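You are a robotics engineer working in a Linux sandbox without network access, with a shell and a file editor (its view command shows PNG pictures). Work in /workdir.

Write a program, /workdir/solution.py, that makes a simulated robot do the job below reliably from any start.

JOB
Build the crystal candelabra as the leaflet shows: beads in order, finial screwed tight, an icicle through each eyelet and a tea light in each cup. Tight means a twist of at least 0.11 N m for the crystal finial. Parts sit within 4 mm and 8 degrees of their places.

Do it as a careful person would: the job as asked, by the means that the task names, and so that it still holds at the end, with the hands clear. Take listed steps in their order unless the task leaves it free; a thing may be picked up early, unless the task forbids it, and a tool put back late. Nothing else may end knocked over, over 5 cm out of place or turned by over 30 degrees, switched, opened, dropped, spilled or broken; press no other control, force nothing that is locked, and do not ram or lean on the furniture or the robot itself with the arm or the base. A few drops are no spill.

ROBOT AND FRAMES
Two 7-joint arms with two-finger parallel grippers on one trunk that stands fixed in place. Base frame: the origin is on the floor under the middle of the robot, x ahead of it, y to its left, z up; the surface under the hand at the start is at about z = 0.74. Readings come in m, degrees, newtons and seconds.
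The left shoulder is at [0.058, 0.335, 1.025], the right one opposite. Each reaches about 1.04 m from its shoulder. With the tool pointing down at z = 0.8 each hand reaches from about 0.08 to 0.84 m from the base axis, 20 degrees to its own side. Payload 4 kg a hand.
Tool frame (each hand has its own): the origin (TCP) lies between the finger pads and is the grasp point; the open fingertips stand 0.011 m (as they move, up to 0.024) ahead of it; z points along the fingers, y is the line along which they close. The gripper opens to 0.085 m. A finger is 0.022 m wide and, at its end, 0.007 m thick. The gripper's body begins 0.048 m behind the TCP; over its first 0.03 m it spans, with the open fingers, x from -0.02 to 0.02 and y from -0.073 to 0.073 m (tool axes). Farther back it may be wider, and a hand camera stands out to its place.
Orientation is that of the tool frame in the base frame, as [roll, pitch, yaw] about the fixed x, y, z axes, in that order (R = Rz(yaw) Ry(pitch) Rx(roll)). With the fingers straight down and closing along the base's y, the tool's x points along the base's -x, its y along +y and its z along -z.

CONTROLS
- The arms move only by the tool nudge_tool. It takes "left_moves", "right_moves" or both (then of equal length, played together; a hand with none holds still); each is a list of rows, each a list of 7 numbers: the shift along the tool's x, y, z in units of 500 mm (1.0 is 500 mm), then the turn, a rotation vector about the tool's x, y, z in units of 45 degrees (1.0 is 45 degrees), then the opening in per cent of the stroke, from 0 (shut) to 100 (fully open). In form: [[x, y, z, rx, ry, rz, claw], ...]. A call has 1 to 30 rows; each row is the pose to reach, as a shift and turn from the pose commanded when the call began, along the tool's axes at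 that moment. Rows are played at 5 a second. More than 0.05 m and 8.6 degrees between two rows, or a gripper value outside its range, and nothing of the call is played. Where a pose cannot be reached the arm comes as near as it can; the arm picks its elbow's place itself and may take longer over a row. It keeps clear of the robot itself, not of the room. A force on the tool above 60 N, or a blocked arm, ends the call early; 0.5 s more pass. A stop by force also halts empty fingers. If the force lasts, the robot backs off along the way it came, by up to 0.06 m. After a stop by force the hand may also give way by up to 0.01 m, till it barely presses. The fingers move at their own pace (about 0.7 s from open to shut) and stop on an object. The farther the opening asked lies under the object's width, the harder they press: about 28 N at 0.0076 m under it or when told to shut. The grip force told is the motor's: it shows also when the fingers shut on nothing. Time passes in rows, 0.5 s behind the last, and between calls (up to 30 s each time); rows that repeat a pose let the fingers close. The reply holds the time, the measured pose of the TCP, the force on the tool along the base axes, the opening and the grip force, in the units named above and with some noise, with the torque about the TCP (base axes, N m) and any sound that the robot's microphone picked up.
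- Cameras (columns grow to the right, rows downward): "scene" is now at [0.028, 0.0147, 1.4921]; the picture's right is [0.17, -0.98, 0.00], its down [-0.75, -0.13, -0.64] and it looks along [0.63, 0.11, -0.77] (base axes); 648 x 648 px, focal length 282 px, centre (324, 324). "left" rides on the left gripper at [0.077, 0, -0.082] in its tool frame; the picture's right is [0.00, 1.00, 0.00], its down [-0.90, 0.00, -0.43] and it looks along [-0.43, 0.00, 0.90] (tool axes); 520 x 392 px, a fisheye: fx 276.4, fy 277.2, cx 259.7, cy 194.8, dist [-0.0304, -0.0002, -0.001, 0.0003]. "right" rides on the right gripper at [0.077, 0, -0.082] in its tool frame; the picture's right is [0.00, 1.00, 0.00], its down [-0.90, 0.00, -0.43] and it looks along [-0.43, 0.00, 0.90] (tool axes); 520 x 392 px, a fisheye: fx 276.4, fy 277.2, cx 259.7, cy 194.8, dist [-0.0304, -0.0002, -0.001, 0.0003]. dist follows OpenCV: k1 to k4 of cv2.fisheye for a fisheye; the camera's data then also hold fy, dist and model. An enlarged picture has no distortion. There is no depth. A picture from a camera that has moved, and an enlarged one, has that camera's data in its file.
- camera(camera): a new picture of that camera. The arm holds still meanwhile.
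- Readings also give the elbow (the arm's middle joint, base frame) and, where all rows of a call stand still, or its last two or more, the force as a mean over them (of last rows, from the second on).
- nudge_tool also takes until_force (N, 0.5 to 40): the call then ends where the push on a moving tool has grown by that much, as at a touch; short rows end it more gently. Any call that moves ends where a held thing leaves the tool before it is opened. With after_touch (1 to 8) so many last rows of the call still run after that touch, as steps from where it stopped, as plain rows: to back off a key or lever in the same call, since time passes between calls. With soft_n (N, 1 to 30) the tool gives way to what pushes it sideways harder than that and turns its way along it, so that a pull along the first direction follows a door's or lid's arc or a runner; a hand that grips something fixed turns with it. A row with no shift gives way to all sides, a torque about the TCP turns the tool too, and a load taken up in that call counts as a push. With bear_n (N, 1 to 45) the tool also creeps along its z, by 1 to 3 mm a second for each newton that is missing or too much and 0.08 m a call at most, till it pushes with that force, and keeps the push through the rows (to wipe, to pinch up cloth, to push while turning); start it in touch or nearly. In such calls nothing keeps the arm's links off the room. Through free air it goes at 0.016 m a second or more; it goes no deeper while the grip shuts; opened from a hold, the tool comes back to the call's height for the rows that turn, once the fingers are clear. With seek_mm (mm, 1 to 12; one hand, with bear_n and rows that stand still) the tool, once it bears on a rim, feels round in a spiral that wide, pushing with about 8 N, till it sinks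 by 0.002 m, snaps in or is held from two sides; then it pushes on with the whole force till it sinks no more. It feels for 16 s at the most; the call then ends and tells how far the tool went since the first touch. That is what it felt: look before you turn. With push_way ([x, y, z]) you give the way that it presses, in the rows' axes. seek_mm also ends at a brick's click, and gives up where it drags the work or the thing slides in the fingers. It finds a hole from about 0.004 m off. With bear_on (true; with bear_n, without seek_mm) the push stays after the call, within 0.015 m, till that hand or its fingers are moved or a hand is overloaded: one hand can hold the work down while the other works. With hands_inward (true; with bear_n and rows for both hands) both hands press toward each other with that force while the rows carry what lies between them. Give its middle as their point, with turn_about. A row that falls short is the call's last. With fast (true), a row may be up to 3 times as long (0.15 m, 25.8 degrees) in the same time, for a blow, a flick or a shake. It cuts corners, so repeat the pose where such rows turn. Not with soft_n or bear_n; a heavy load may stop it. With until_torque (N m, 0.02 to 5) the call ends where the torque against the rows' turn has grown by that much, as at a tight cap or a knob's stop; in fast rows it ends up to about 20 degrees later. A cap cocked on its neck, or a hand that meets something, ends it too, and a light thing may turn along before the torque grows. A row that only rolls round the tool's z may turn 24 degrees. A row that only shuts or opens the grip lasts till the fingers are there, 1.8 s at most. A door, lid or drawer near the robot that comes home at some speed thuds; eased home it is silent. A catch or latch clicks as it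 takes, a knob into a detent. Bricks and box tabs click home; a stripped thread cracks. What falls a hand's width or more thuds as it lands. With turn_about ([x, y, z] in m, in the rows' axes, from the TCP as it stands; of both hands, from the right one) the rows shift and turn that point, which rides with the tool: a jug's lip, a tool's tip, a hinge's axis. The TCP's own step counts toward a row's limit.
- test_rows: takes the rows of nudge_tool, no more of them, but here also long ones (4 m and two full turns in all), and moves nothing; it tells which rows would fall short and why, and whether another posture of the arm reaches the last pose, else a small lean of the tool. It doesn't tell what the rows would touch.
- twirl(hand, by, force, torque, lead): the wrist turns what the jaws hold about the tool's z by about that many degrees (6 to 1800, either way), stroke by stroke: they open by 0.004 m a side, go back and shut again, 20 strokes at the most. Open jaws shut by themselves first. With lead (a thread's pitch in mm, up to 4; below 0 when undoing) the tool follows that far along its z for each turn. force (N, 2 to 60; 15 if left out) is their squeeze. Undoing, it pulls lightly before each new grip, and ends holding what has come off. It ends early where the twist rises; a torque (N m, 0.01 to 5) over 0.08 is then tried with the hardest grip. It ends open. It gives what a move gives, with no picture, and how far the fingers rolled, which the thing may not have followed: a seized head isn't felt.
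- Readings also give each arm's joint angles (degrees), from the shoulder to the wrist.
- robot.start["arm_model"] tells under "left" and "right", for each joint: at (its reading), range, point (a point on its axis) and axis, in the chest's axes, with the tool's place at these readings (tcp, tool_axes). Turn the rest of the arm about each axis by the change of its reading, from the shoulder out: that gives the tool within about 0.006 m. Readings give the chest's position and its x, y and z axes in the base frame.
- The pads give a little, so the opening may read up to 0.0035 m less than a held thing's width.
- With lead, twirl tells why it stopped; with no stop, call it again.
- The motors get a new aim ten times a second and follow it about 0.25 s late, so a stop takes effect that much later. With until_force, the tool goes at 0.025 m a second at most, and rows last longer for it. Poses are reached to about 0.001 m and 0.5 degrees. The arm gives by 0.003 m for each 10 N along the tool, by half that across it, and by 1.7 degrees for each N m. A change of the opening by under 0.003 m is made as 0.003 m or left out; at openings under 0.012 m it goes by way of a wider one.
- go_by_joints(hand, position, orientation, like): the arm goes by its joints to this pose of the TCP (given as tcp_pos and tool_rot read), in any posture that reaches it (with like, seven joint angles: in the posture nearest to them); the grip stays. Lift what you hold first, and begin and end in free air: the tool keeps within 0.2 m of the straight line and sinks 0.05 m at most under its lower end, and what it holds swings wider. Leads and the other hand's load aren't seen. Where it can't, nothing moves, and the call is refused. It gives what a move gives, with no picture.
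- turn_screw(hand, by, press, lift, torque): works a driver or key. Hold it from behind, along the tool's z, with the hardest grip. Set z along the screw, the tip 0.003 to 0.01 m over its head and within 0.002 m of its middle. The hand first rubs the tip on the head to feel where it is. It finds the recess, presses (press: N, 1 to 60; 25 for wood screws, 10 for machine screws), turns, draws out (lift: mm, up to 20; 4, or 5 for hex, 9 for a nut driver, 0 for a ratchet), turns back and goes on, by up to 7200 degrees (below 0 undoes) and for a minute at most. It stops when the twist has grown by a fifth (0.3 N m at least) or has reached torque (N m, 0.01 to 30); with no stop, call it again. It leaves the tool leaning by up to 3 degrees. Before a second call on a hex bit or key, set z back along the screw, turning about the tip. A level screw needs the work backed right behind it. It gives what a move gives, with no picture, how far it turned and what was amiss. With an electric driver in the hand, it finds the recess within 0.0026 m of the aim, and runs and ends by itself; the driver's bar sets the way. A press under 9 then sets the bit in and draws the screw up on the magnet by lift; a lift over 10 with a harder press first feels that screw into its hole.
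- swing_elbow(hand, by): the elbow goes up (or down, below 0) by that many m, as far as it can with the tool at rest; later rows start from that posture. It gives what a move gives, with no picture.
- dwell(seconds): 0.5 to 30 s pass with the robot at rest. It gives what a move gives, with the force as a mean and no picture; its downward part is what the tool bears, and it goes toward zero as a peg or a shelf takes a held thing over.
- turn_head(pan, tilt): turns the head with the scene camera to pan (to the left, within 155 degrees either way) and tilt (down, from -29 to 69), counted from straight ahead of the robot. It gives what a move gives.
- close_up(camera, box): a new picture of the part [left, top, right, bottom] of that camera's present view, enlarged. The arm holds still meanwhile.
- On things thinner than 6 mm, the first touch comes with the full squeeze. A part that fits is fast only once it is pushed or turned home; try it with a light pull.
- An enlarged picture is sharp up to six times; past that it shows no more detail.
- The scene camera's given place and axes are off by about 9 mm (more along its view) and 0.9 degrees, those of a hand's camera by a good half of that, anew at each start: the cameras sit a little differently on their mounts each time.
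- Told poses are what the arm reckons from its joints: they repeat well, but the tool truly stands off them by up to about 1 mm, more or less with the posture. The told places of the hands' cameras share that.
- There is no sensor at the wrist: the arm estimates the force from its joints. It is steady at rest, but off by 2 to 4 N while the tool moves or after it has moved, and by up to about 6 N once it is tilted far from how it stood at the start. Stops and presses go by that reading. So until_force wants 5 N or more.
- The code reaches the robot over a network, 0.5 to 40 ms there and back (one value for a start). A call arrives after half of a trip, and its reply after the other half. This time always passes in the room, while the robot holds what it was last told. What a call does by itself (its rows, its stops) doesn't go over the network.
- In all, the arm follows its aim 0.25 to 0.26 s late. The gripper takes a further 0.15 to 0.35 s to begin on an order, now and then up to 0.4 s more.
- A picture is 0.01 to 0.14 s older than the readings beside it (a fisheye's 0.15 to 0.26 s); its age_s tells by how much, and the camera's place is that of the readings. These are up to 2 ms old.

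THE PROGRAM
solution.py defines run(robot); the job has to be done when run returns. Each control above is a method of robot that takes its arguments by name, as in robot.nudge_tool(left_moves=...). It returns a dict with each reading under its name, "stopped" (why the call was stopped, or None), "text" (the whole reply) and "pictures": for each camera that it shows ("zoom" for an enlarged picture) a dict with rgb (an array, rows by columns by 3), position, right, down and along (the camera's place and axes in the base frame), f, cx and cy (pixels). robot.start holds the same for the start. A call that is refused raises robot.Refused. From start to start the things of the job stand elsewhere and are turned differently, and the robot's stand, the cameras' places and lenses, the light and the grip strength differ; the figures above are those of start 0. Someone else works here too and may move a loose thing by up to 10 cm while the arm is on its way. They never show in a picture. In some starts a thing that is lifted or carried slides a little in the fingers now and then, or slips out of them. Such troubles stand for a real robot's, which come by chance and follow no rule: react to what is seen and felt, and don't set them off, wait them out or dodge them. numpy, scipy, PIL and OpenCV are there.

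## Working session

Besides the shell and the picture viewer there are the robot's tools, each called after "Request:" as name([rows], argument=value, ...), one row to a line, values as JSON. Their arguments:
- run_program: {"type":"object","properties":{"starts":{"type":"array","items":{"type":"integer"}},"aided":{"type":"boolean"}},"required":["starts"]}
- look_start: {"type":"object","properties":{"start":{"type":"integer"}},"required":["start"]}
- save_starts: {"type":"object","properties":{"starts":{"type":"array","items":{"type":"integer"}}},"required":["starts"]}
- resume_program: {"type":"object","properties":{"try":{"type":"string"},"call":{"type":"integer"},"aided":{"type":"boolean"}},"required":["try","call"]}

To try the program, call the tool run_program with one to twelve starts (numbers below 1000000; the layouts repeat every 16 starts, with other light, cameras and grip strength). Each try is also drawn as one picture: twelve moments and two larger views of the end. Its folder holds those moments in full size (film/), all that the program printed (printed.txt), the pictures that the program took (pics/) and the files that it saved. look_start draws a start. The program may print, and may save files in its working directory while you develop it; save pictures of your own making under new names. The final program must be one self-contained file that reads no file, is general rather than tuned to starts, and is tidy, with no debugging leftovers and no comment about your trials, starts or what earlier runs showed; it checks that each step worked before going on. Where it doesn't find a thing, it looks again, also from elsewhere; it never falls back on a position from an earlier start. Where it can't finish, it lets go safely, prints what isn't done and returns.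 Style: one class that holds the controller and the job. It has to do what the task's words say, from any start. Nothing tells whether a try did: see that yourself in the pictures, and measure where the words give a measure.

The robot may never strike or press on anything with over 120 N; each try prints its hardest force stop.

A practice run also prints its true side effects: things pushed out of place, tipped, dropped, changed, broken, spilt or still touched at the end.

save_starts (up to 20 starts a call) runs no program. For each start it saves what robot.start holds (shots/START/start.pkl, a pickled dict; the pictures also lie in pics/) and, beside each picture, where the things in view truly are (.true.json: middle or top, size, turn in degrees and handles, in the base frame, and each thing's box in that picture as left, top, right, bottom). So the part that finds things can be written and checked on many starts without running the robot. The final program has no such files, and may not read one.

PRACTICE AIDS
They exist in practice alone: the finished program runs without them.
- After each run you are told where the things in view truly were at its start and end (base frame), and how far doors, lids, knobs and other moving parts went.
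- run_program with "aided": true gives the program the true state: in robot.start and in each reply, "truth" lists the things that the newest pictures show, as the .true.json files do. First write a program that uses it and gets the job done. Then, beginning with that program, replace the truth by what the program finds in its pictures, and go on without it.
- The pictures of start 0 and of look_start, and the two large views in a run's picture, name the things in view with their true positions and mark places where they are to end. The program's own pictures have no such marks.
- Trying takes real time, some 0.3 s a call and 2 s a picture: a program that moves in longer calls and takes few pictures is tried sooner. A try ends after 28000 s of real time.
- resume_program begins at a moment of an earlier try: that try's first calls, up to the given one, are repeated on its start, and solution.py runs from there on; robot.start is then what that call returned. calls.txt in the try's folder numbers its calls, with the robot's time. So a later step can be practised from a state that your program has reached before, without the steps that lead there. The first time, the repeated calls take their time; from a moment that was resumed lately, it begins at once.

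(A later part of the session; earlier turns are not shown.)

```bash
cd /workdir; ls; ls runs | tail -8; cat solution.py; wc -l src/*.py; cat dev/final.sh; cat dev/build.sh
```

```text
all_scene.png
dev
m.jpg
m2.jpg
o1.txt
o2.txt
pics
runs
shots
solution.py
src
start0
033_start109
033_start110
033_start111
035_start107
036_start74
037_start74
038_start74
039_start74
import sys
sys.path.insert(0,'/workdir/dev')
from drop import *
def run(robot): until(robot,'/workdir/runs/037_start74/dropped363.pkl','cup',look=True)
   112 src/a_geometry.py
   185 src/b_shapes.py
   236 src/c_vision.py
   335 src/c_wsearch.py
   252 src/d_arm.py
   406 src/e_control.py
   589 src/f_job.py
  2115 total
#!/bin/bash
cd /workdir; bash dev/build.sh; { cat dev/core.py; printf '\n\ndef run(robot):\n    Candelabra(robot).run()\n'; } > solution.py
#!/bin/bash
cd /workdir; cat src/*.py > dev/core.py
```

```bash
cd /workdir; cat src/f_job.py
```

```text
    # ---- planning

    def effort(self, hand, tools, kind, floor):
        """The strain of tool poses, more where they failed before, infinite under a floor or the other hand's berth."""
        lowest = (tools[..., 2, :3] @ box_corners(padded_hand(girth(kind))[:2]).T).min(-1) + tools[..., 2, 3]
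        aside = SIDE[hand] * tools[..., 1, 3] + min(0.52, abs(self.berth(OTHER[hand])[1]))
        wrist = aside - SIDE[hand] * 0.4 * tools[..., 1, 2]
        again = sum(np.linalg.norm((tools - T) * [1, 1, 1, 15], axis=(-2, -1)) < 0.7 for T in self.tried)
        return strain(hand, tools, (lowest > floor + MM) & (aside > 0.23) & (wrist > 0.18)) + again

    def clear(self, path, width, cloud):
        return all(self.room(T, padded_hand(width), cloud, 2 * MM) > MM for T in path)

    def passes(self, hand, T, rise, width, opening, cloud):
        """Whether the open hand gets to a grip and away again."""
        lifted, back = way_out(hand, T, rise)
        return (self.clear([T], width, cloud) and self.clear([T, back], width + opening, cloud)
                and self.clear(glide(T, lifted, 0.012) + glide(lifted, back, 0.015), width + opening, cloud)
                and ease(hand, np.array([lifted, back])).min() > 0)

    def plan(self, item, goals, entry=0.0, hands=SIDE, things=None, gape=GAPE):
        """The cheapest hand, grip and tool poses that take a part to one of the goals, or None."""
        kind, width, rise = item.kind, girth(item.kind), rise_of(item)
        others = without(self.things() if things is None else things, item)
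        tilt = abs(wrap(tilt_of(item), 180 if kind in EITHER_END else 360))
        options = [grip for grip in grips(kind) if abs(abs(grip.pitch) - tilt) < 55 and (tilt > 30 or not grip.short)
                   and (kind != "finial" or not entry or grip.pitch == 0 and abs(grip.T[0, 3]) < MM)]
        if not (options and len(goals)):
            return None
        entry = SPIKE if hangs(thing(kind, goals[0])) else entry
        ends = [item.T, upturned(item)] if kind in EITHER_END else [item.T]
        starts = np.concatenate([spins(kind, T, 15 if gape == GAPE else 4) for T in ends])
        frames = np.array([grip.T for grip in options])[:, None]
        drops = [entry and max(grip.short, entry - grip.free) for grip in options]
        picks, places = starts @ frames, goals @ frames
        places[..., 2, 3] += np.array(drops)[:, None]
        own = np.array([grip.cost + (drop / 0.035) ** 2 + (entry and grip.pitch > 30)
                        for grip, drop in zip(options, drops)])
        movable = cloud_of([other for other in others if other.kind in BANDS and not among(other, self.parts())])
        floor = floor_under(cloud_of([item])[1:], self.mat).min()
        best = SimpleNamespace(cost=np.inf)
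        for hand in hands:
            cloud = self.obstacles(hand, others)
            turning = np.linalg.norm(picks[..., :3, :3] - self.tool(hand)[:3, :3], axis=(-2, -1))
            pick_costs = self.effort(hand, picks, kind, floor) + turning * (0.6 if len(hands) == 1 else 0.05)
            reluctance = 0.3 * (hand in self.parked) + 0.7 * self.failures[hand]
            place_costs = self.effort(hand, places, kind, MAT_TOP) + reluctance
            bounds, tried = own + pick_costs.min(1) + place_costs.min(1), Counter()

            def crowding(T):
                return 1.5 * (1 - gap_to(T, padded_hand(width + gape), movable, 7 * MM) / (7 * MM))

            def at_pick(T):
                if not self.passes(hand, T, rise, width, gape, cloud):
                    return np.inf
                part = shape(kind).cloud
                box, carried = np.array([[part.min(0), part.max(0)]]), way_out(hand, T, rise)[1] @ inverse(T) @ item.T
                return crowding(T) if gap_to(carried, box, cloud, 3 * MM) > 2 * MM else np.inf

            def at_place(T):
                above = shifted(T, UP * max(0.02, entry - drops[i] + 0.012))
                fits = (self.passes(hand, T, 0.02, width, RELEASE, cloud) and ease(hand, above) > 0
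                        and self.clear(glide(T, above, 0.015), width, cloud))
                return crowding(T) if fits else np.inf

            for i in np.argsort(bounds):
                if bounds[i] >= best.cost - 0.1:
                    break
                tried[options[i].pitch, options[i].lift] += 1
                if tried[options[i].pitch, options[i].lift] > 2 and (len(hands) > 1 or best.cost < np.inf):
                    continue
                pick, cost = cheapest(picks[i], own[i] + pick_costs[i], at_pick, best.cost - place_costs[i].min())
                if pick is not None:
                    twist = np.abs(posture(hand, places[i]).joints[6] - posture(hand, pick).joints[6]) / 400
                    place, cost = cheapest(places[i], cost + place_costs[i] + twist, at_place, best.cost)
                    if place is not None:
                        best = SimpleNamespace(cost=cost, hand=hand, grip=options[i], gape=gape, pick=pick, place=place,
                                               drop=drops[i])
        return best if best.cost < np.inf else None

    def final_plan(self, item, others):
        """A plan that takes a part to its place, among others and what will be built by then."""
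        parts = dict(self.built)
        for step in self.steps_left():
            seat = parts[step.host].T @ step.T
            if step.kind == item.kind:
                return self.plan(item, spins(item.kind, seat), step.entry, things=[*parts.values(), *others])
            parts[step.number] = thing(step.kind, seat)
        return None

    def free_spots(self, item):
        """Roomy places on the mat, first those that the hand on the side of a part or of its rack can reach."""
        grid = apply(self.mat, list(product(np.arange(-0.135, 0.136, 0.015), np.arange(-0.345, 0.346, 0.015), [0])))
        home = self.icicle_rack() if item.kind == "icicle" else item
        hand = "left" if apply(inverse(self.mat), middle(home))[1] > 0.05 else "right"
        reach = np.array([[pose(spot + UP * 0.1, tool_turn(azimuth)) for azimuth in (0, 180)] for spot in grid])
        gap = cKDTree(cloud_of(without(self.things(), item))[:, :2]).query(grid[:, :2])[0] - shape(item.kind).radius
        worth = np.minimum(gap, 0.05) - 0.03 * np.linalg.norm((grid - middle(home))[:, :2], axis=1)
        worth += self.effort(hand, reach, item.kind, MAT_TOP).min(1) < 1.5
        usable = (gap > 0.008) & ((np.linalg.norm((grid - middle(item))[:, :2], axis=1) > 0.05) | (tilt_of(item) > 7))
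        while usable.any():
            spot = grid[usable][np.argmax(worth[usable])]
            usable &= np.linalg.norm(grid - spot, axis=1) > 0.05
            yield spot

    def icicle_rack(self):
        return next(item for item in self.scenery if item.kind == "icicle rack")

    def standing(self, item):
        """Goals that stand a part up where it can be taken to its place: on the mat, or an icicle in its rack."""
        others = without(self.scenery + self.loose, item)
        if item.kind == "icicle":
            holes = [hole for hole in holes_of(self.icicle_rack()) if not overlaps(hole, self.loose, 5 * MM)]
            return np.array([T for hole in holes for T in spins("icicle", hole.T)])
        plans = ((spot, self.final_plan(thing(item.kind, pose(spot)), others)) for spot in self.free_spots(item))
        spots = (spot for spot, plan in plans if plan is not None and plan.cost < AWKWARD)
        return np.array([T for spot in islice(spots, 4) for T in spins(item.kind, pose(spot))])

    def lying(self, item, tilt, further):
        """Goals that lay a part on the mat at a tilt, from where it can be taken to further goals or to its place."""
        others, goals = without(self.scenery + self.loose, item), []
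        for count, spot in enumerate(self.free_spots(item), 1):
            for yaw in range(0, 360, 45):
                laid = thing(item.kind, shifted(template(item.kind, tilt, yaw)[0], spot))
                if np.linalg.norm(middle(laid) - middle(item)) < 0.05 and angle(laid.T[:3, 2], item.T[:3, 2]) < 15:
                    continue
                plan = (self.plan(laid, further, things=others + self.parts()) if len(further)
                        else self.final_plan(laid, others))
                if plan is not None and plan.cost < AWKWARD:
                    goals += list(spins(item.kind, laid.T)[::12])
            if len(goals) > (16 if count < 10 else 4):
                break
        return np.array(goals)

    # ---- handling

    def measure(self, item, views):
        """Where a loose part is seen to be, close to where it was."""
        others = around_of(item, self.things())
        seen = fit(item, views, others, 3 * MM, stiffness=UPRIGHT if hangs(item) else leeway(5 * MM, 10))
        if item.kind in ROUND:
            seen = find_axis(seen, views, others, 9)
        elif not hangs(item) and item.kind != "crown":
            seen = find_lean(seen, views, others)
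        if seen.score < 0.28:
            self.refuted.append(item)
            raise Trouble(f"the {item.kind} is not where it was")
        return stood_up(seen) if tilt_of(seen) < 7 and item.kind != "crown" else seen

    def take(self, item, goals, entry, plan):
        """Picks a part up for one of the goals; gives the final plan, or None if a close look spoils it."""
        hand, kind, rise = plan.hand, item.kind, rise_of(item)
        self.park(OTHER[hand])
        self.failures[hand] += 1
        self.tried.append(plan.pick)
        self.opening[hand] = girth(kind) + plan.gape
        views = self.look_twice(hand, way_out(hand, plan.pick, rise)[1], middle(item), shape(kind).radius,
                                around_of(item, self.things()))
        meant = self.tried.pop()
        seen = self.measure(item, views)
        item.T = settled(seen, self.mat).T
        plan = self.plan(item, goals, entry, [hand], gape=plan.gape)
        if plan is None:
            self.tried.append(meant)
            return None
        self.tried += [plan.pick, plan.place]
        lifted, back = way_out(hand, plan.pick, rise)
        self.travel(hand, back)
        self.move(hand, shifted(plan.pick, UP * 0.02) if rise > 0.02 else lifted, until_force=9)
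        again = fit(seen, [self.look(hand, middle(item), shape(kind).radius + 0.012)], around_of(item, self.things()),
                    stiffness=leeway([3 * MM, 3 * MM, 0.1 * MM], [0.1, 0.1, 3]))
        slip = (middle(again) - middle(seen)) * [1, 1, 0]
        if again.count > 20 and again.score < 0.25 or np.linalg.norm(slip) > 4 * MM:
            raise Trouble(f"the {kind} is not where it was")
        self.move(hand, shifted(plan.pick, slip), 0.004, until_force=9)
        self.set_opening(hand, girth(kind) - SQUEEZE)
        if not -3.5 * MM < self.width(hand) - girth(kind) < 3.5 * MM:
            raise Trouble(f"the {kind} is not between the fingers")
        if (plan.pick @ inverse(plan.grip.T))[:3, 2] @ again.T[:3, 2] < 0:
            again.T = upturned(again)
        self.lift(hand, item, centred(kind, inverse(self.tool(hand)) @ again.T), girth(kind), rise)
        return plan

    def lift(self, hand, item, grip, width, rise):
        """Takes up the part that the fingers have shut on."""
        self.loose, source = without(self.loose, item), self.tool(hand)
        self.held = SimpleNamespace(kind=item.kind, hand=hand, grip=grip, width=width, source=source, rise=rise)
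        lifted, back = way_out(hand, source, rise)
        self.play(hand, glide(source, lifted, 0.01) + glide(lifted, back, 0.02))

    def check_grip(self):
        """Measures how the held part sits in the fingers."""
        hand, T = self.held.hand, self.tool(self.held.hand)
        item, = self.in_hand(T)
        views = [self.look(hand, middle(item), shape(item.kind).radius + 0.012)]
        seen = fit(item, views, stiffness=leeway(MM, [1, 4, 1], T[:3, :3]))
        slid = fit(item, views, (), 4 * MM, stiffness=leeway([4 * MM, MM, 5 * MM], [1, 15, 1], T[:3, :3]))
        if slid.score > seen.score + 0.065 + 3 / (1 + seen.count):
            seen = slid
        if seen.score < 0.28:
            raise Trouble(f"the {item.kind} is not seen in the fingers")
        self.held.grip = inverse(T) @ (find_tip(seen, views[0], T[:3, 1]) if item.kind == "icicle" else seen).T

    def aim(self, seat):
        """The tool pose that puts the held part at a seat with the least turn."""
        hand, kind = self.held.hand, self.held.kind
        part = self.tool(hand) @ self.held.grip
        R = squared(seat, part)[:3, :3] if kind == "crown" else swing(part[:3, 2], seat[:3, 2]) @ part[:3, :3]
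        goal = pose(seat[:3, 3], R) @ inverse(self.held.grip)
        if self.room(goal, hand_boxes(girth(kind)), self.obstacles(hand), MM) < -2.5 * MM:
            raise Trouble(f"the {kind} has slid too far in the fingers")
        return goal

    def line_up(self, seat, height):
        """Brings the held part, as it truly sits in the fingers, over a seat; gives the tool pose at the seat."""
        for _ in range(3):
            self.travel(self.held.hand, shifted(self.aim(seat), UP * height))
            self.check_grip()
            goal = self.aim(seat)
            if self.is_at(self.held.hand, shifted(goal, UP * height), 3 * MM, 5):
                return goal
        raise Trouble(f"the {self.held.kind} does not keep still in the fingers")

    def lower(self, goal, start):
        """Lowers the held part from a height over its goal, slowly at both ends; gives the height that is left."""
        hand = self.held.hand
        heights = [start]
        while heights[-1] > -MM:
            heights.append(heights[-1] - (1.5 if heights[-1] > start - 0.012 or heights[-1] < 0.008 else 4.5) * MM)
        for part in (heights[:2] + heights[1:2], heights[2:]):
            if self.play(hand, [shifted(goal, UP * max(height, -MM)) for height in part], until_force=6):
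                break
        return self.tool(hand)[2, 3] - goal[2, 3]

    def let_go(self):
        """Opens the fingers a little and draws the hand back; gives the part that it held."""
        hand = self.held.hand
        item, = self.in_hand(self.tool(hand))
        self.held = None
        self.set_opening(hand, max(girth(item.kind), self.width(hand) - 2 * MM) + RELEASE)
        self.withdraw(hand)
        return item

    def come_over(self, hand, T, rise=0.02):
        lifted, back = way_out(hand, T, rise)
        self.travel(hand, back)
        self.move(hand, lifted, until_force=9)

    def withdraw(self, hand):
        lifted, back = way_out(hand, self.tool(hand))
        self.play(hand, glide(self.tool(hand), lifted, 0.007) + glide(lifted, back, 0.02))

    def set_down(self, plan):
        """Puts the held part on the mat or in its rack."""
        hand, seat = self.held.hand, plan.place @ inverse(plan.grip.T)
        rise = rise_of(thing(self.held.kind, seat)) - plan.drop
        self.travel(hand, way_out(hand, plan.place, rise)[1])
< truncated lines 259-307 >
...part in any way that the fingers fit round it, lays it down in the open and looks how it lies."""
        plan = None if hangs(item) else self.rough_plan(item, without(self.things(), item))
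        if plan is None:
            return False
        hand = plan.hand
        self.park(OTHER[hand])
        self.tried.append(plan.pick)
        self.opening[hand] = plan.width + RELEASE
        self.come_over(hand, plan.pick, LOW_RISE)
        self.move(hand, plan.pick, 0.004, until_force=9)
        self.set_opening(hand, min(plan.width, girth(item.kind)) - 2 * SQUEEZE)
        self.lift(hand, item, inverse(self.tool(hand)) @ item.T, self.opening[hand] + 6 * MM, LOW_RISE)
        self.come_over(hand, plan.place)
        self.lower(plan.place, 0.016)
        self.loose.append(self.let_go())
        self.recover()
        return True

    def finial_grips(self, height):
        """Tool poses from all round that grip the finial at a height over its seat."""
        top = apply(self.built[BASE].T @ STEPS[FINIAL - 1].T, UP * (height + BANDS["finial"][3] * MM))
        return np.array([pose(top + UP * fingertip(girth("finial")), tool_turn(yaw)) for yaw in range(0, 360, 5)])

    def reach_finial(self, hand, T):
        self.park(OTHER[hand])
        self.opening[hand] = girth("finial") + GAPE
        self.come_over(hand, T)
        self.move(hand, T, 0.01, until_force=9)

    def grip_finial(self, hand):
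        self.set_opening(hand, girth("finial") - 1.5 * SQUEEZE)
        if abs(self.width(hand) - girth("finial")) > 4 * MM:
            raise Trouble("the finial is not between the fingers")

    def carry_plan(self, goal, others):
        """How a hand takes the whole candelabra by its finial to a goal, lifting it as little as will do, or None."""
        picks, near = self.finial_grips(0.0), cKDTree(cloud_of(others))
        ends = np.stack([picks, goal @ inverse(self.built[BASE].T) @ picks], axis=1)
        for rise, hand in product((0.01, 0.055), sorted(SIDE, key=lambda hand: -SIDE[hand] * goal[1, 3])):
            pick, place = ends[np.argmin(np.abs(posture(hand, ends).joints[6]).max(1))]
            lifted, load = shifted(pick, UP * rise), apply(inverse(pick), cloud_of(self.parts())[1:])
            across = glide(lifted, shifted(place, UP * rise), 3 * MM)
            path = [pick, *glide(pick, lifted, 2 * MM), *across, *glide(across[-1], place, 2 * MM)]
            if (self.effort(hand, np.array(path), "finial", MAT_TOP).max() < np.inf
                    and all(near.query(apply(T, load), distance_upper_bound=0.01)[0].min() > 8 * MM for T in path[5:])):
                return SimpleNamespace(hand=hand, path=path)
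        return None

    def carry(self, plan):
        """Stands the candelabra at another place and looks at everything anew."""
        hand, moved = plan.hand, inverse(plan.path[0]) @ self.built[BASE].T
        self.reach_finial(hand, plan.path[0])
        self.grip_finial(hand)
        self.play(hand, plan.path + [shifted(plan.path[-1], -UP * 2 * MM)] * 2, until_force=25)
        self.follow(BASE, self.tool(hand) @ moved)
        self.recover()

    def uncover(self, item):
        """Stands the tight candelabra aside if only that lets the fingers get at a part; tells whether it did."""
        def within_reach(goal):
            rider, *parts = (thing(part.kind, goal @ inverse(base.T) @ part.T) for part in [item, *self.parts()])
            plan = self.rough_plan(rider if rides else item, self.scenery + parts)
            return plan is not None and ease(plan.hand, plan.pick) > 15

        base, others = self.built[BASE], without(self.scenery + self.loose, item)
        (x, y, _), rides = apply(inverse(base.T), middle(item)), overlaps(item, [base], 0)
        if not self.tight or hangs(item) or not overlaps(item, [base], 0.1) or within_reach(base.T):
            return False
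        away = 180 + 90 * round(np.degrees(np.arctan2(y, x)) / 90)
        ways, yaws = (range(0, 360, 90), either_way(180, 45)) if rides else (either_way(90, 45), [0])
        for far, yaw, way in product((0.08, 0.05, 0.12), yaws, ways):
            goal = base.T @ pose(far * about_z(away + way)[:, 0], about_z(yaw))
            on_mat = floor_under(apply(goal, shape("base").cloud), self.mat, 5 * MM).min() == MAT_TOP
            if (plan := on_mat and self.carry_plan(goal, others)) and within_reach(goal):
                self.home = base.T if self.home is None else self.home
                self.carry(plan)
                return True
        return False

    def bring_home(self):
        """Puts the candelabra back where it stood; its finial has to be tried again after that."""
        if plan := self.carry_plan(squared(self.home, self.built[BASE].T), self.scenery + self.loose):
            self.carry(plan)
        if np.linalg.norm((self.built[BASE].T - self.home)[:3, 3]) > 0.02:
            raise Trouble("the candelabra is not back in its place", PATIENCE / 4)
        self.home, self.tight, self.inspected = None, False, False

    def make_way(self, item):
        """Moves a part that cannot be taken as it is needed, or else what is in the way."""
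        def shift_beside(gap):
            beside = around_of(item, self.loose, gap)
            return any(map(self.shift, sorted(beside, key=lambda other: np.linalg.norm(middle(other) - middle(item)))))

        if not (self.shift(item) or self.uncover(item) or shift_beside(0.03) or self.pull_out(item)
                or shift_beside(0.06)):
            self.refuted.append(item)
            raise Trouble(f"the {item.kind} cannot be reached", PATIENCE / 4)

    def fetch(self, step):
        """Picks up a part for a step."""
        for attempt in range(6):
            goals = spins(step.kind, self.built[step.host].T @ step.T)
            parts = [item for item in self.loose if item.kind == step.kind]
            if not parts:
                raise Trouble(f"no {step.kind} was found", PATIENCE / 2)
            plans = [(item, self.plan(item, goals, step.entry)) for item in parts]
            plans = sorted((pair for pair in plans if pair[1]), key=lambda pair: pair[1].cost)
            if not plans:
                self.make_way(parts[0])
            elif attempt or plans[0][1].cost < AWKWARD or not self.shift(plans[0][0]):
                if plan := self.take(plans[0][0], goals, step.entry, plans[0][1]):
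                    return plan
        raise Trouble(f"no {step.kind} could be picked up", PATIENCE / 4)

    def find_seat(self, step, T):
        """Looks from near T at the place where the held part goes in."""
        host = self.built[step.host]
        mouth, radius = apply(host.T @ step.T, UP * step.entry), 0.022 if step.kind == "light" else 0.009
        others = without(self.parts(), host)
        views = self.look_twice(self.held.hand, T, mouth, radius, others)
        for view in views:
            view.held = self.in_hand(view.hands[list(SIDE).index(self.held.hand)][0])
        seen = find_detail(host, views, others, (mouth, radius + 0.02))
        if seen.score < 0.3:
            raise Trouble(f"the place of the {step.kind} is not where it was")
        self.follow(step.host, seen.T)
        return seen.T @ step.T

    def insert(self, step, plan):
        """Brings the held part to its seat and lets go of it."""
        hand, start = plan.hand, step.entry - plan.drop + 5 * MM
        above = shifted(plan.place, UP * (start + 7 * MM))
        self.offer(step, hand, way_out(hand, plan.place)[1])
        for aside in (0, 0, 1.5 * MM, -1.5 * MM):
            seat = shifted(self.find_seat(step, above), UP * plan.drop + unit(np.cross(above[:3, 1], UP)) * aside)
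            goal = self.line_up(seat, start)
            if self.lower(goal, start) < (THREAD + 2.5 * MM if step.number == FINIAL else SEATED):
                self.let_go()
                return
            above = shifted(goal, UP * (start + 7 * MM))
            self.play(hand, glide(self.tool(hand), above, 0.01))
        raise Trouble(f"the {step.kind} does not go in")

    def offer(self, step, hand, T):
        """Notes from where, beside its host, a hand can look at a step's place."""
        self.offered[step.number] = (hand, shifted(T, -self.built[step.host].T[:3, 3]))

    def confirm(self, step):
        """Looks whether a step's part sits in its place, and counts it to the candelabra only if it does."""
        (hand, T), host = self.offered[step.number], self.built[step.host].T
        self.park(OTHER[hand])
        due = self.built[step.number] = thing(step.kind, host @ step.T)
        if step.number == FINIAL and not self.tight:
            due.T = shifted(due.T, UP * max(0.0, THREAD - LEAD * self.screwed / 360))
        others = without(self.parts(), due)
        try:
            views = self.look_twice(hand, shifted(T, host[:3, 3]), middle(due), shape(step.kind).width, others)
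        finally:
            del self.built[step.number]
        if seen := in_place(due, views, others):
            self.built[step.number] = stood_up(seen) if step.kind in ("crown", "cup") else due
        return step.number in self.built

    def stroke(self, hand, T, degrees):
        """Grips the finial at T, turns it while bearing on it, and lets go; gives the twist that it put up."""
        self.move(hand, T)
        self.grip_finial(hand)
        self.roll(hand, degrees, PRESS)
        loaded = self.state[hand + "_torque"][2]
        self.set_opening(hand, girth("finial") + RELEASE)
        self.screwed += degrees
        return loaded - self.state[hand + "_torque"][2]

    def screw_tight(self):
        """Runs the finial down in long strokes and goes on in short ones until its twist is enough again and again."""
        hand, step, options = self.offered[FINIAL][0], STEPS[FINIAL - 1], self.finial_grips(THREAD)
        first = options[np.argmin(np.abs(posture(hand, options).joints[6]))] @ pose(R=about_z(-67.5))

        def at(rolled):
            return first @ pose((0, 0, min(THREAD, LEAD * self.screwed / 360)), about_z(rolled))

        self.reach_finial(hand, at(0))
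        rolled, last, stiff = 0, self.screwed + 9 * 360, [False]
        while not self.tight and self.screwed < last:
            early = self.screwed + 135 <= 360 * THREAD / LEAD - 45
            degrees = 10 if stiff[-1] else 135 if early else 15
            stiff.append(self.stroke(hand, at(rolled), degrees) > TWIST)
            self.tight = sum(stiff[-3:]) >= (3 if early else 2)
            rewind = (rolled + degrees) * (rolled + degrees >= 135)
            self.roll(hand, -rewind, -PRESS)
            rolled += degrees - rewind
        self.withdraw(hand)
        self.offer(step, hand, self.tool(hand))
        views = self.look_twice(hand, self.tool(hand), middle(self.built[CROWN]), shape("crown").width, [])
        self.find_candelabra([self.built[BASE].T @ pose(R=about_z(yaw)) for yaw in range(0, -45, -7)], views)
        if not (self.tight and self.confirm(step)):
            self.tight = False
            raise Trouble("the finial does not come tight")

    def clear_round_base(self):
        """Moves away the parts that could not be taken from under the crown."""
        for item in list(self.loose):
            near = np.linalg.norm(middle(item) - self.built[BASE].T[:3, 3]) < 0.17
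            if near and item.kind != "crown" and self.final_plan(item, self.scenery) is None:
                self.shift(item)

    def build(self, step):
        """Fetches a step's part, puts it in and looks whether it is there."""
        if step.number == CROWN:
            self.clear_round_base()
        self.insert(step, self.fetch(step))
        if step.number == FINIAL:
            self.screwed = 0
        if not self.confirm(step):
            raise Trouble(f"the {step.kind} is not in its place")
        self.tried, self.failures = [], Counter()

    def free_hands(self):
        """Puts back what is still held, and draws the open hands away from whatever they were at."""
        held = self.held
        if held is not None and self.width(held.hand) > held.width - 4 * MM:
            lifted, back = way_out(held.hand, held.source, held.rise)
            if not self.is_at(held.hand, held.source, held.rise, 5):
                self.travel(held.hand, back)
            path = glide(self.tool(held.hand), lifted, 0.01) + glide(lifted, held.source, 0.003)
            self.play(held.hand, path, until_force=6)
            self.loose.append(self.let_go())
        self.held = None
        for hand in SIDE.keys() - self.parked:
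            if self.tool(hand)[2, 3] < 1.0:
                self.set_opening(hand, max(self.opening[hand], self.width(hand) + RELEASE))
                self.withdraw(hand)

    def recover(self):
        """Frees the hands and looks at everything anew, also from elsewhere while parts are missing."""
        self.free_hands()
        for _ in ELSEWHERE:
            self.make_out(*self.scan_all())
            if not self.missing():
                break

    def inspect(self):
        """Looks the finished candelabra over and strikes off the parts that have left their places."""
        self.inspected = True
        views = self.scan_all()[0]
        self.find_candelabra([self.built[BASE].T], views)
        for step in STEPS[FINIAL:]:
            part = self.built[step.number]
            if step.host not in self.built:
                del self.built[step.number]
            elif not in_place(part, best_views(views, part, 4), without(self.parts(), part), 2):
                self.confirm(step)
        if self.steps_left():
            raise Trouble(f"a {self.steps_left()[0].kind} has left its place")

    def undone(self):
        return ([step.kind for step in self.steps_left()] + ["tightening the finial"] * (not self.tight)
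                + ["putting the candelabra back"] * (self.home is not None))

    def run(self):
        setbacks = (Trouble, self.robot.Refused, ValueError, LookupError, cv2.error)
        sure, troubles = False, Counter()
        while (self.undone() or not self.inspected) and troubles[len(self.built)] < PATIENCE:
            try:
                if not sure:
                    self.recover()
                sure = True
                if FINIAL in self.built and not self.tight:
                    self.screw_tight()
                elif self.steps_left():
                    self.build(self.steps_left()[0])
                elif self.home is not None:
                    self.bring_home()
                else:
                    self.inspect()
            except setbacks as trouble:
                print("Looking again:", trouble)
                sure = False
                troubles[len(self.built)] += getattr(trouble, "weight", 2)
        for action in (self.free_hands, lambda: self.park("left"), lambda: self.park("right")):
            with suppress(*setbacks):
                action()
        print("Not done: " + ", ".join(self.undone()) if self.undone() else "The candelabra is built.")
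```

```bash
cd /workdir; sed -n 255,312p src/f_job.py; cat /tmp/why4.py; ls runs/039_start74; cat runs/039_start74/printed.txt | tail -40
```

```text
        """Puts the held part on the mat or in its rack."""
        hand, seat = self.held.hand, plan.place @ inverse(plan.grip.T)
        rise = rise_of(thing(self.held.kind, seat)) - plan.drop
        self.travel(hand, way_out(hand, plan.place, rise)[1])
        if self.lower(self.line_up(seat, rise), rise - 4 * MM) > SEATED:
            raise Trouble(f"the spot for the {self.held.kind} is not free")
        self.loose.append(settled(self.let_go(), self.mat, plan.drop + SEATED))
        del self.tried[-2:]
        self.failures[hand] -= 1

    def move_to(self, item, goals):
        """Moves a part to one of some goals, if need be with the fingers barely open."""
        for gape in (GAPE, NARROW):
            plan = self.plan(item, goals, gape=gape)
            if plan := plan and self.take(item, goals, 0.0, plan):
                self.set_down(plan)
                return True
        return False

    def shift(self, item):
        """Moves a part to a free spot, as near to upright as can be; tells whether it could be moved at all."""
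        goals, tilt = self.standing(item), round(tilt_of(item))
        if self.move_to(item, goals):
            return True
        for stage in [stage for stage in STAGES.get(item.kind, ()) if stage < tilt - 15] + [tilt] * (tilt > 40):
            goals = self.lying(item, stage, goals)
            if self.move_to(item, goals):
                if stage != tilt:
                    self.recover()
                return True
        return False

    def rough_plan(self, item, others):
        """The cheapest way to get the fingers round a part and bring it to a free spot as it lies, or None."""
        (picks, widths), spots = rough_grips(item), list(self.free_spots(item))
        foot = np.r_[middle(item)[:2], cloud_of([item])[1:, 2].min()]
        moves = np.array([pose(spot, about_z(yaw)) @ pose(-foot) for spot in spots for yaw in range(0, 360, 30)])
        best = SimpleNamespace(cost=np.inf)
        for hand in SIDE if spots else ():
            cloud = self.obstacles(hand, others)
            costs = self.effort(hand, picks, item.kind, TABLE_TOP) + widths / 0.03
            i, cost = cheapest(range(len(picks)), costs, lambda i: cost_unless(
                self.passes(hand, picks[i], LOW_RISE, widths[i], RELEASE, cloud)), best.cost)
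            if i is not None:
                costs = cost + self.effort(hand, moves @ picks[i], item.kind, TABLE_TOP) + np.arange(len(moves)) / 48
                place, cost = cheapest(moves @ picks[i], costs, lambda T: cost_unless(
                    self.passes(hand, T, 0.02, widths[i], GAPE, cloud)), best.cost)
                if place is not None:
                    best = SimpleNamespace(cost=cost, hand=hand, pick=picks[i], place=place, width=widths[i])
        return best if best.cost < np.inf else None

    def pull_out(self, item):
        """Takes a part in any way that the fingers fit round it, lays it down in the open and looks how it lies."""
        plan = None if hangs(item) else self.rough_plan(item, without(self.things(), item))
        if plan is None:
            return False
        hand = plan.hand
        self.park(OTHER[hand])
import sys; sys.path.insert(0,'/workdir/dev')
from dry import *
c=Dry(10); c.out=[]; c.park('left'); c.park('right'); vars(c).update(pickle.load(open('/workdir/runs/038_start74/ck451.pkl','rb')))
ic=[i for i in c.loose if i.kind=='icicle' and overlaps(i,[c.built[0]],0)]; m=c.home@inverse(c.built[0].T)
for i in ic: i.T=m@i.T
c.follow(0,c.home); ic[0].T=m@next(i for i in pickle.load(open('/workdir/runs/038_start74/scan7.pkl','rb'))['loose'] if i.kind=='icicle' and middle(i)[0]>.66).T; item=ic[int(sys.argv[1])]; base=c.built[0]; print(apply(inverse(base.T),middle(item)),apply(inverse(base.T)@item.T,band_of('icicle')),tilt_of(item))
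for far,way,yaw in product((0,.08),(270,),range(0,360,45)):
    goal=base.T@pose(far*about_z(way)[:,0],about_z(yaw)); rider,*parts=(thing(p.kind,goal@inverse(base.T)@p.T) for p in [item,*c.parts()]); t=time.time()
    p=c.rough_plan(rider,c.scenery+parts)
    print(far,way,yaw,f'{time.time()-t:.0f}s',p and f'{p.hand} cost {p.cost:.1f} w {p.width} lean {angle(p.pick[:3,2],-UP):.0f} z {p.pick[:3,2].round(2)} ease {ease(p.hand,p.pick):.0f} room {gap_to(p.pick,padded_hand(p.width+RELEASE)[2:],c.obstacles(p.hand,c.scenery+parts))*1e3:.0f}',flush=True)
calls.txt
ck102.pkl
ck229.pkl
ck336.pkl
ck436.pkl
film
film.png
log.txt
pics
printed.txt
s00.pkl
s00_icicle.jpg
s01.pkl
s01_icicle.jpg
s02.pkl
s02_icicle.jpg
s03.pkl
s03_icicle.jpg
scan5.pkl
scan6.pkl
scan7.pkl
scan8.pkl
solution.py
trace.pkl
built 9 calls 437
```

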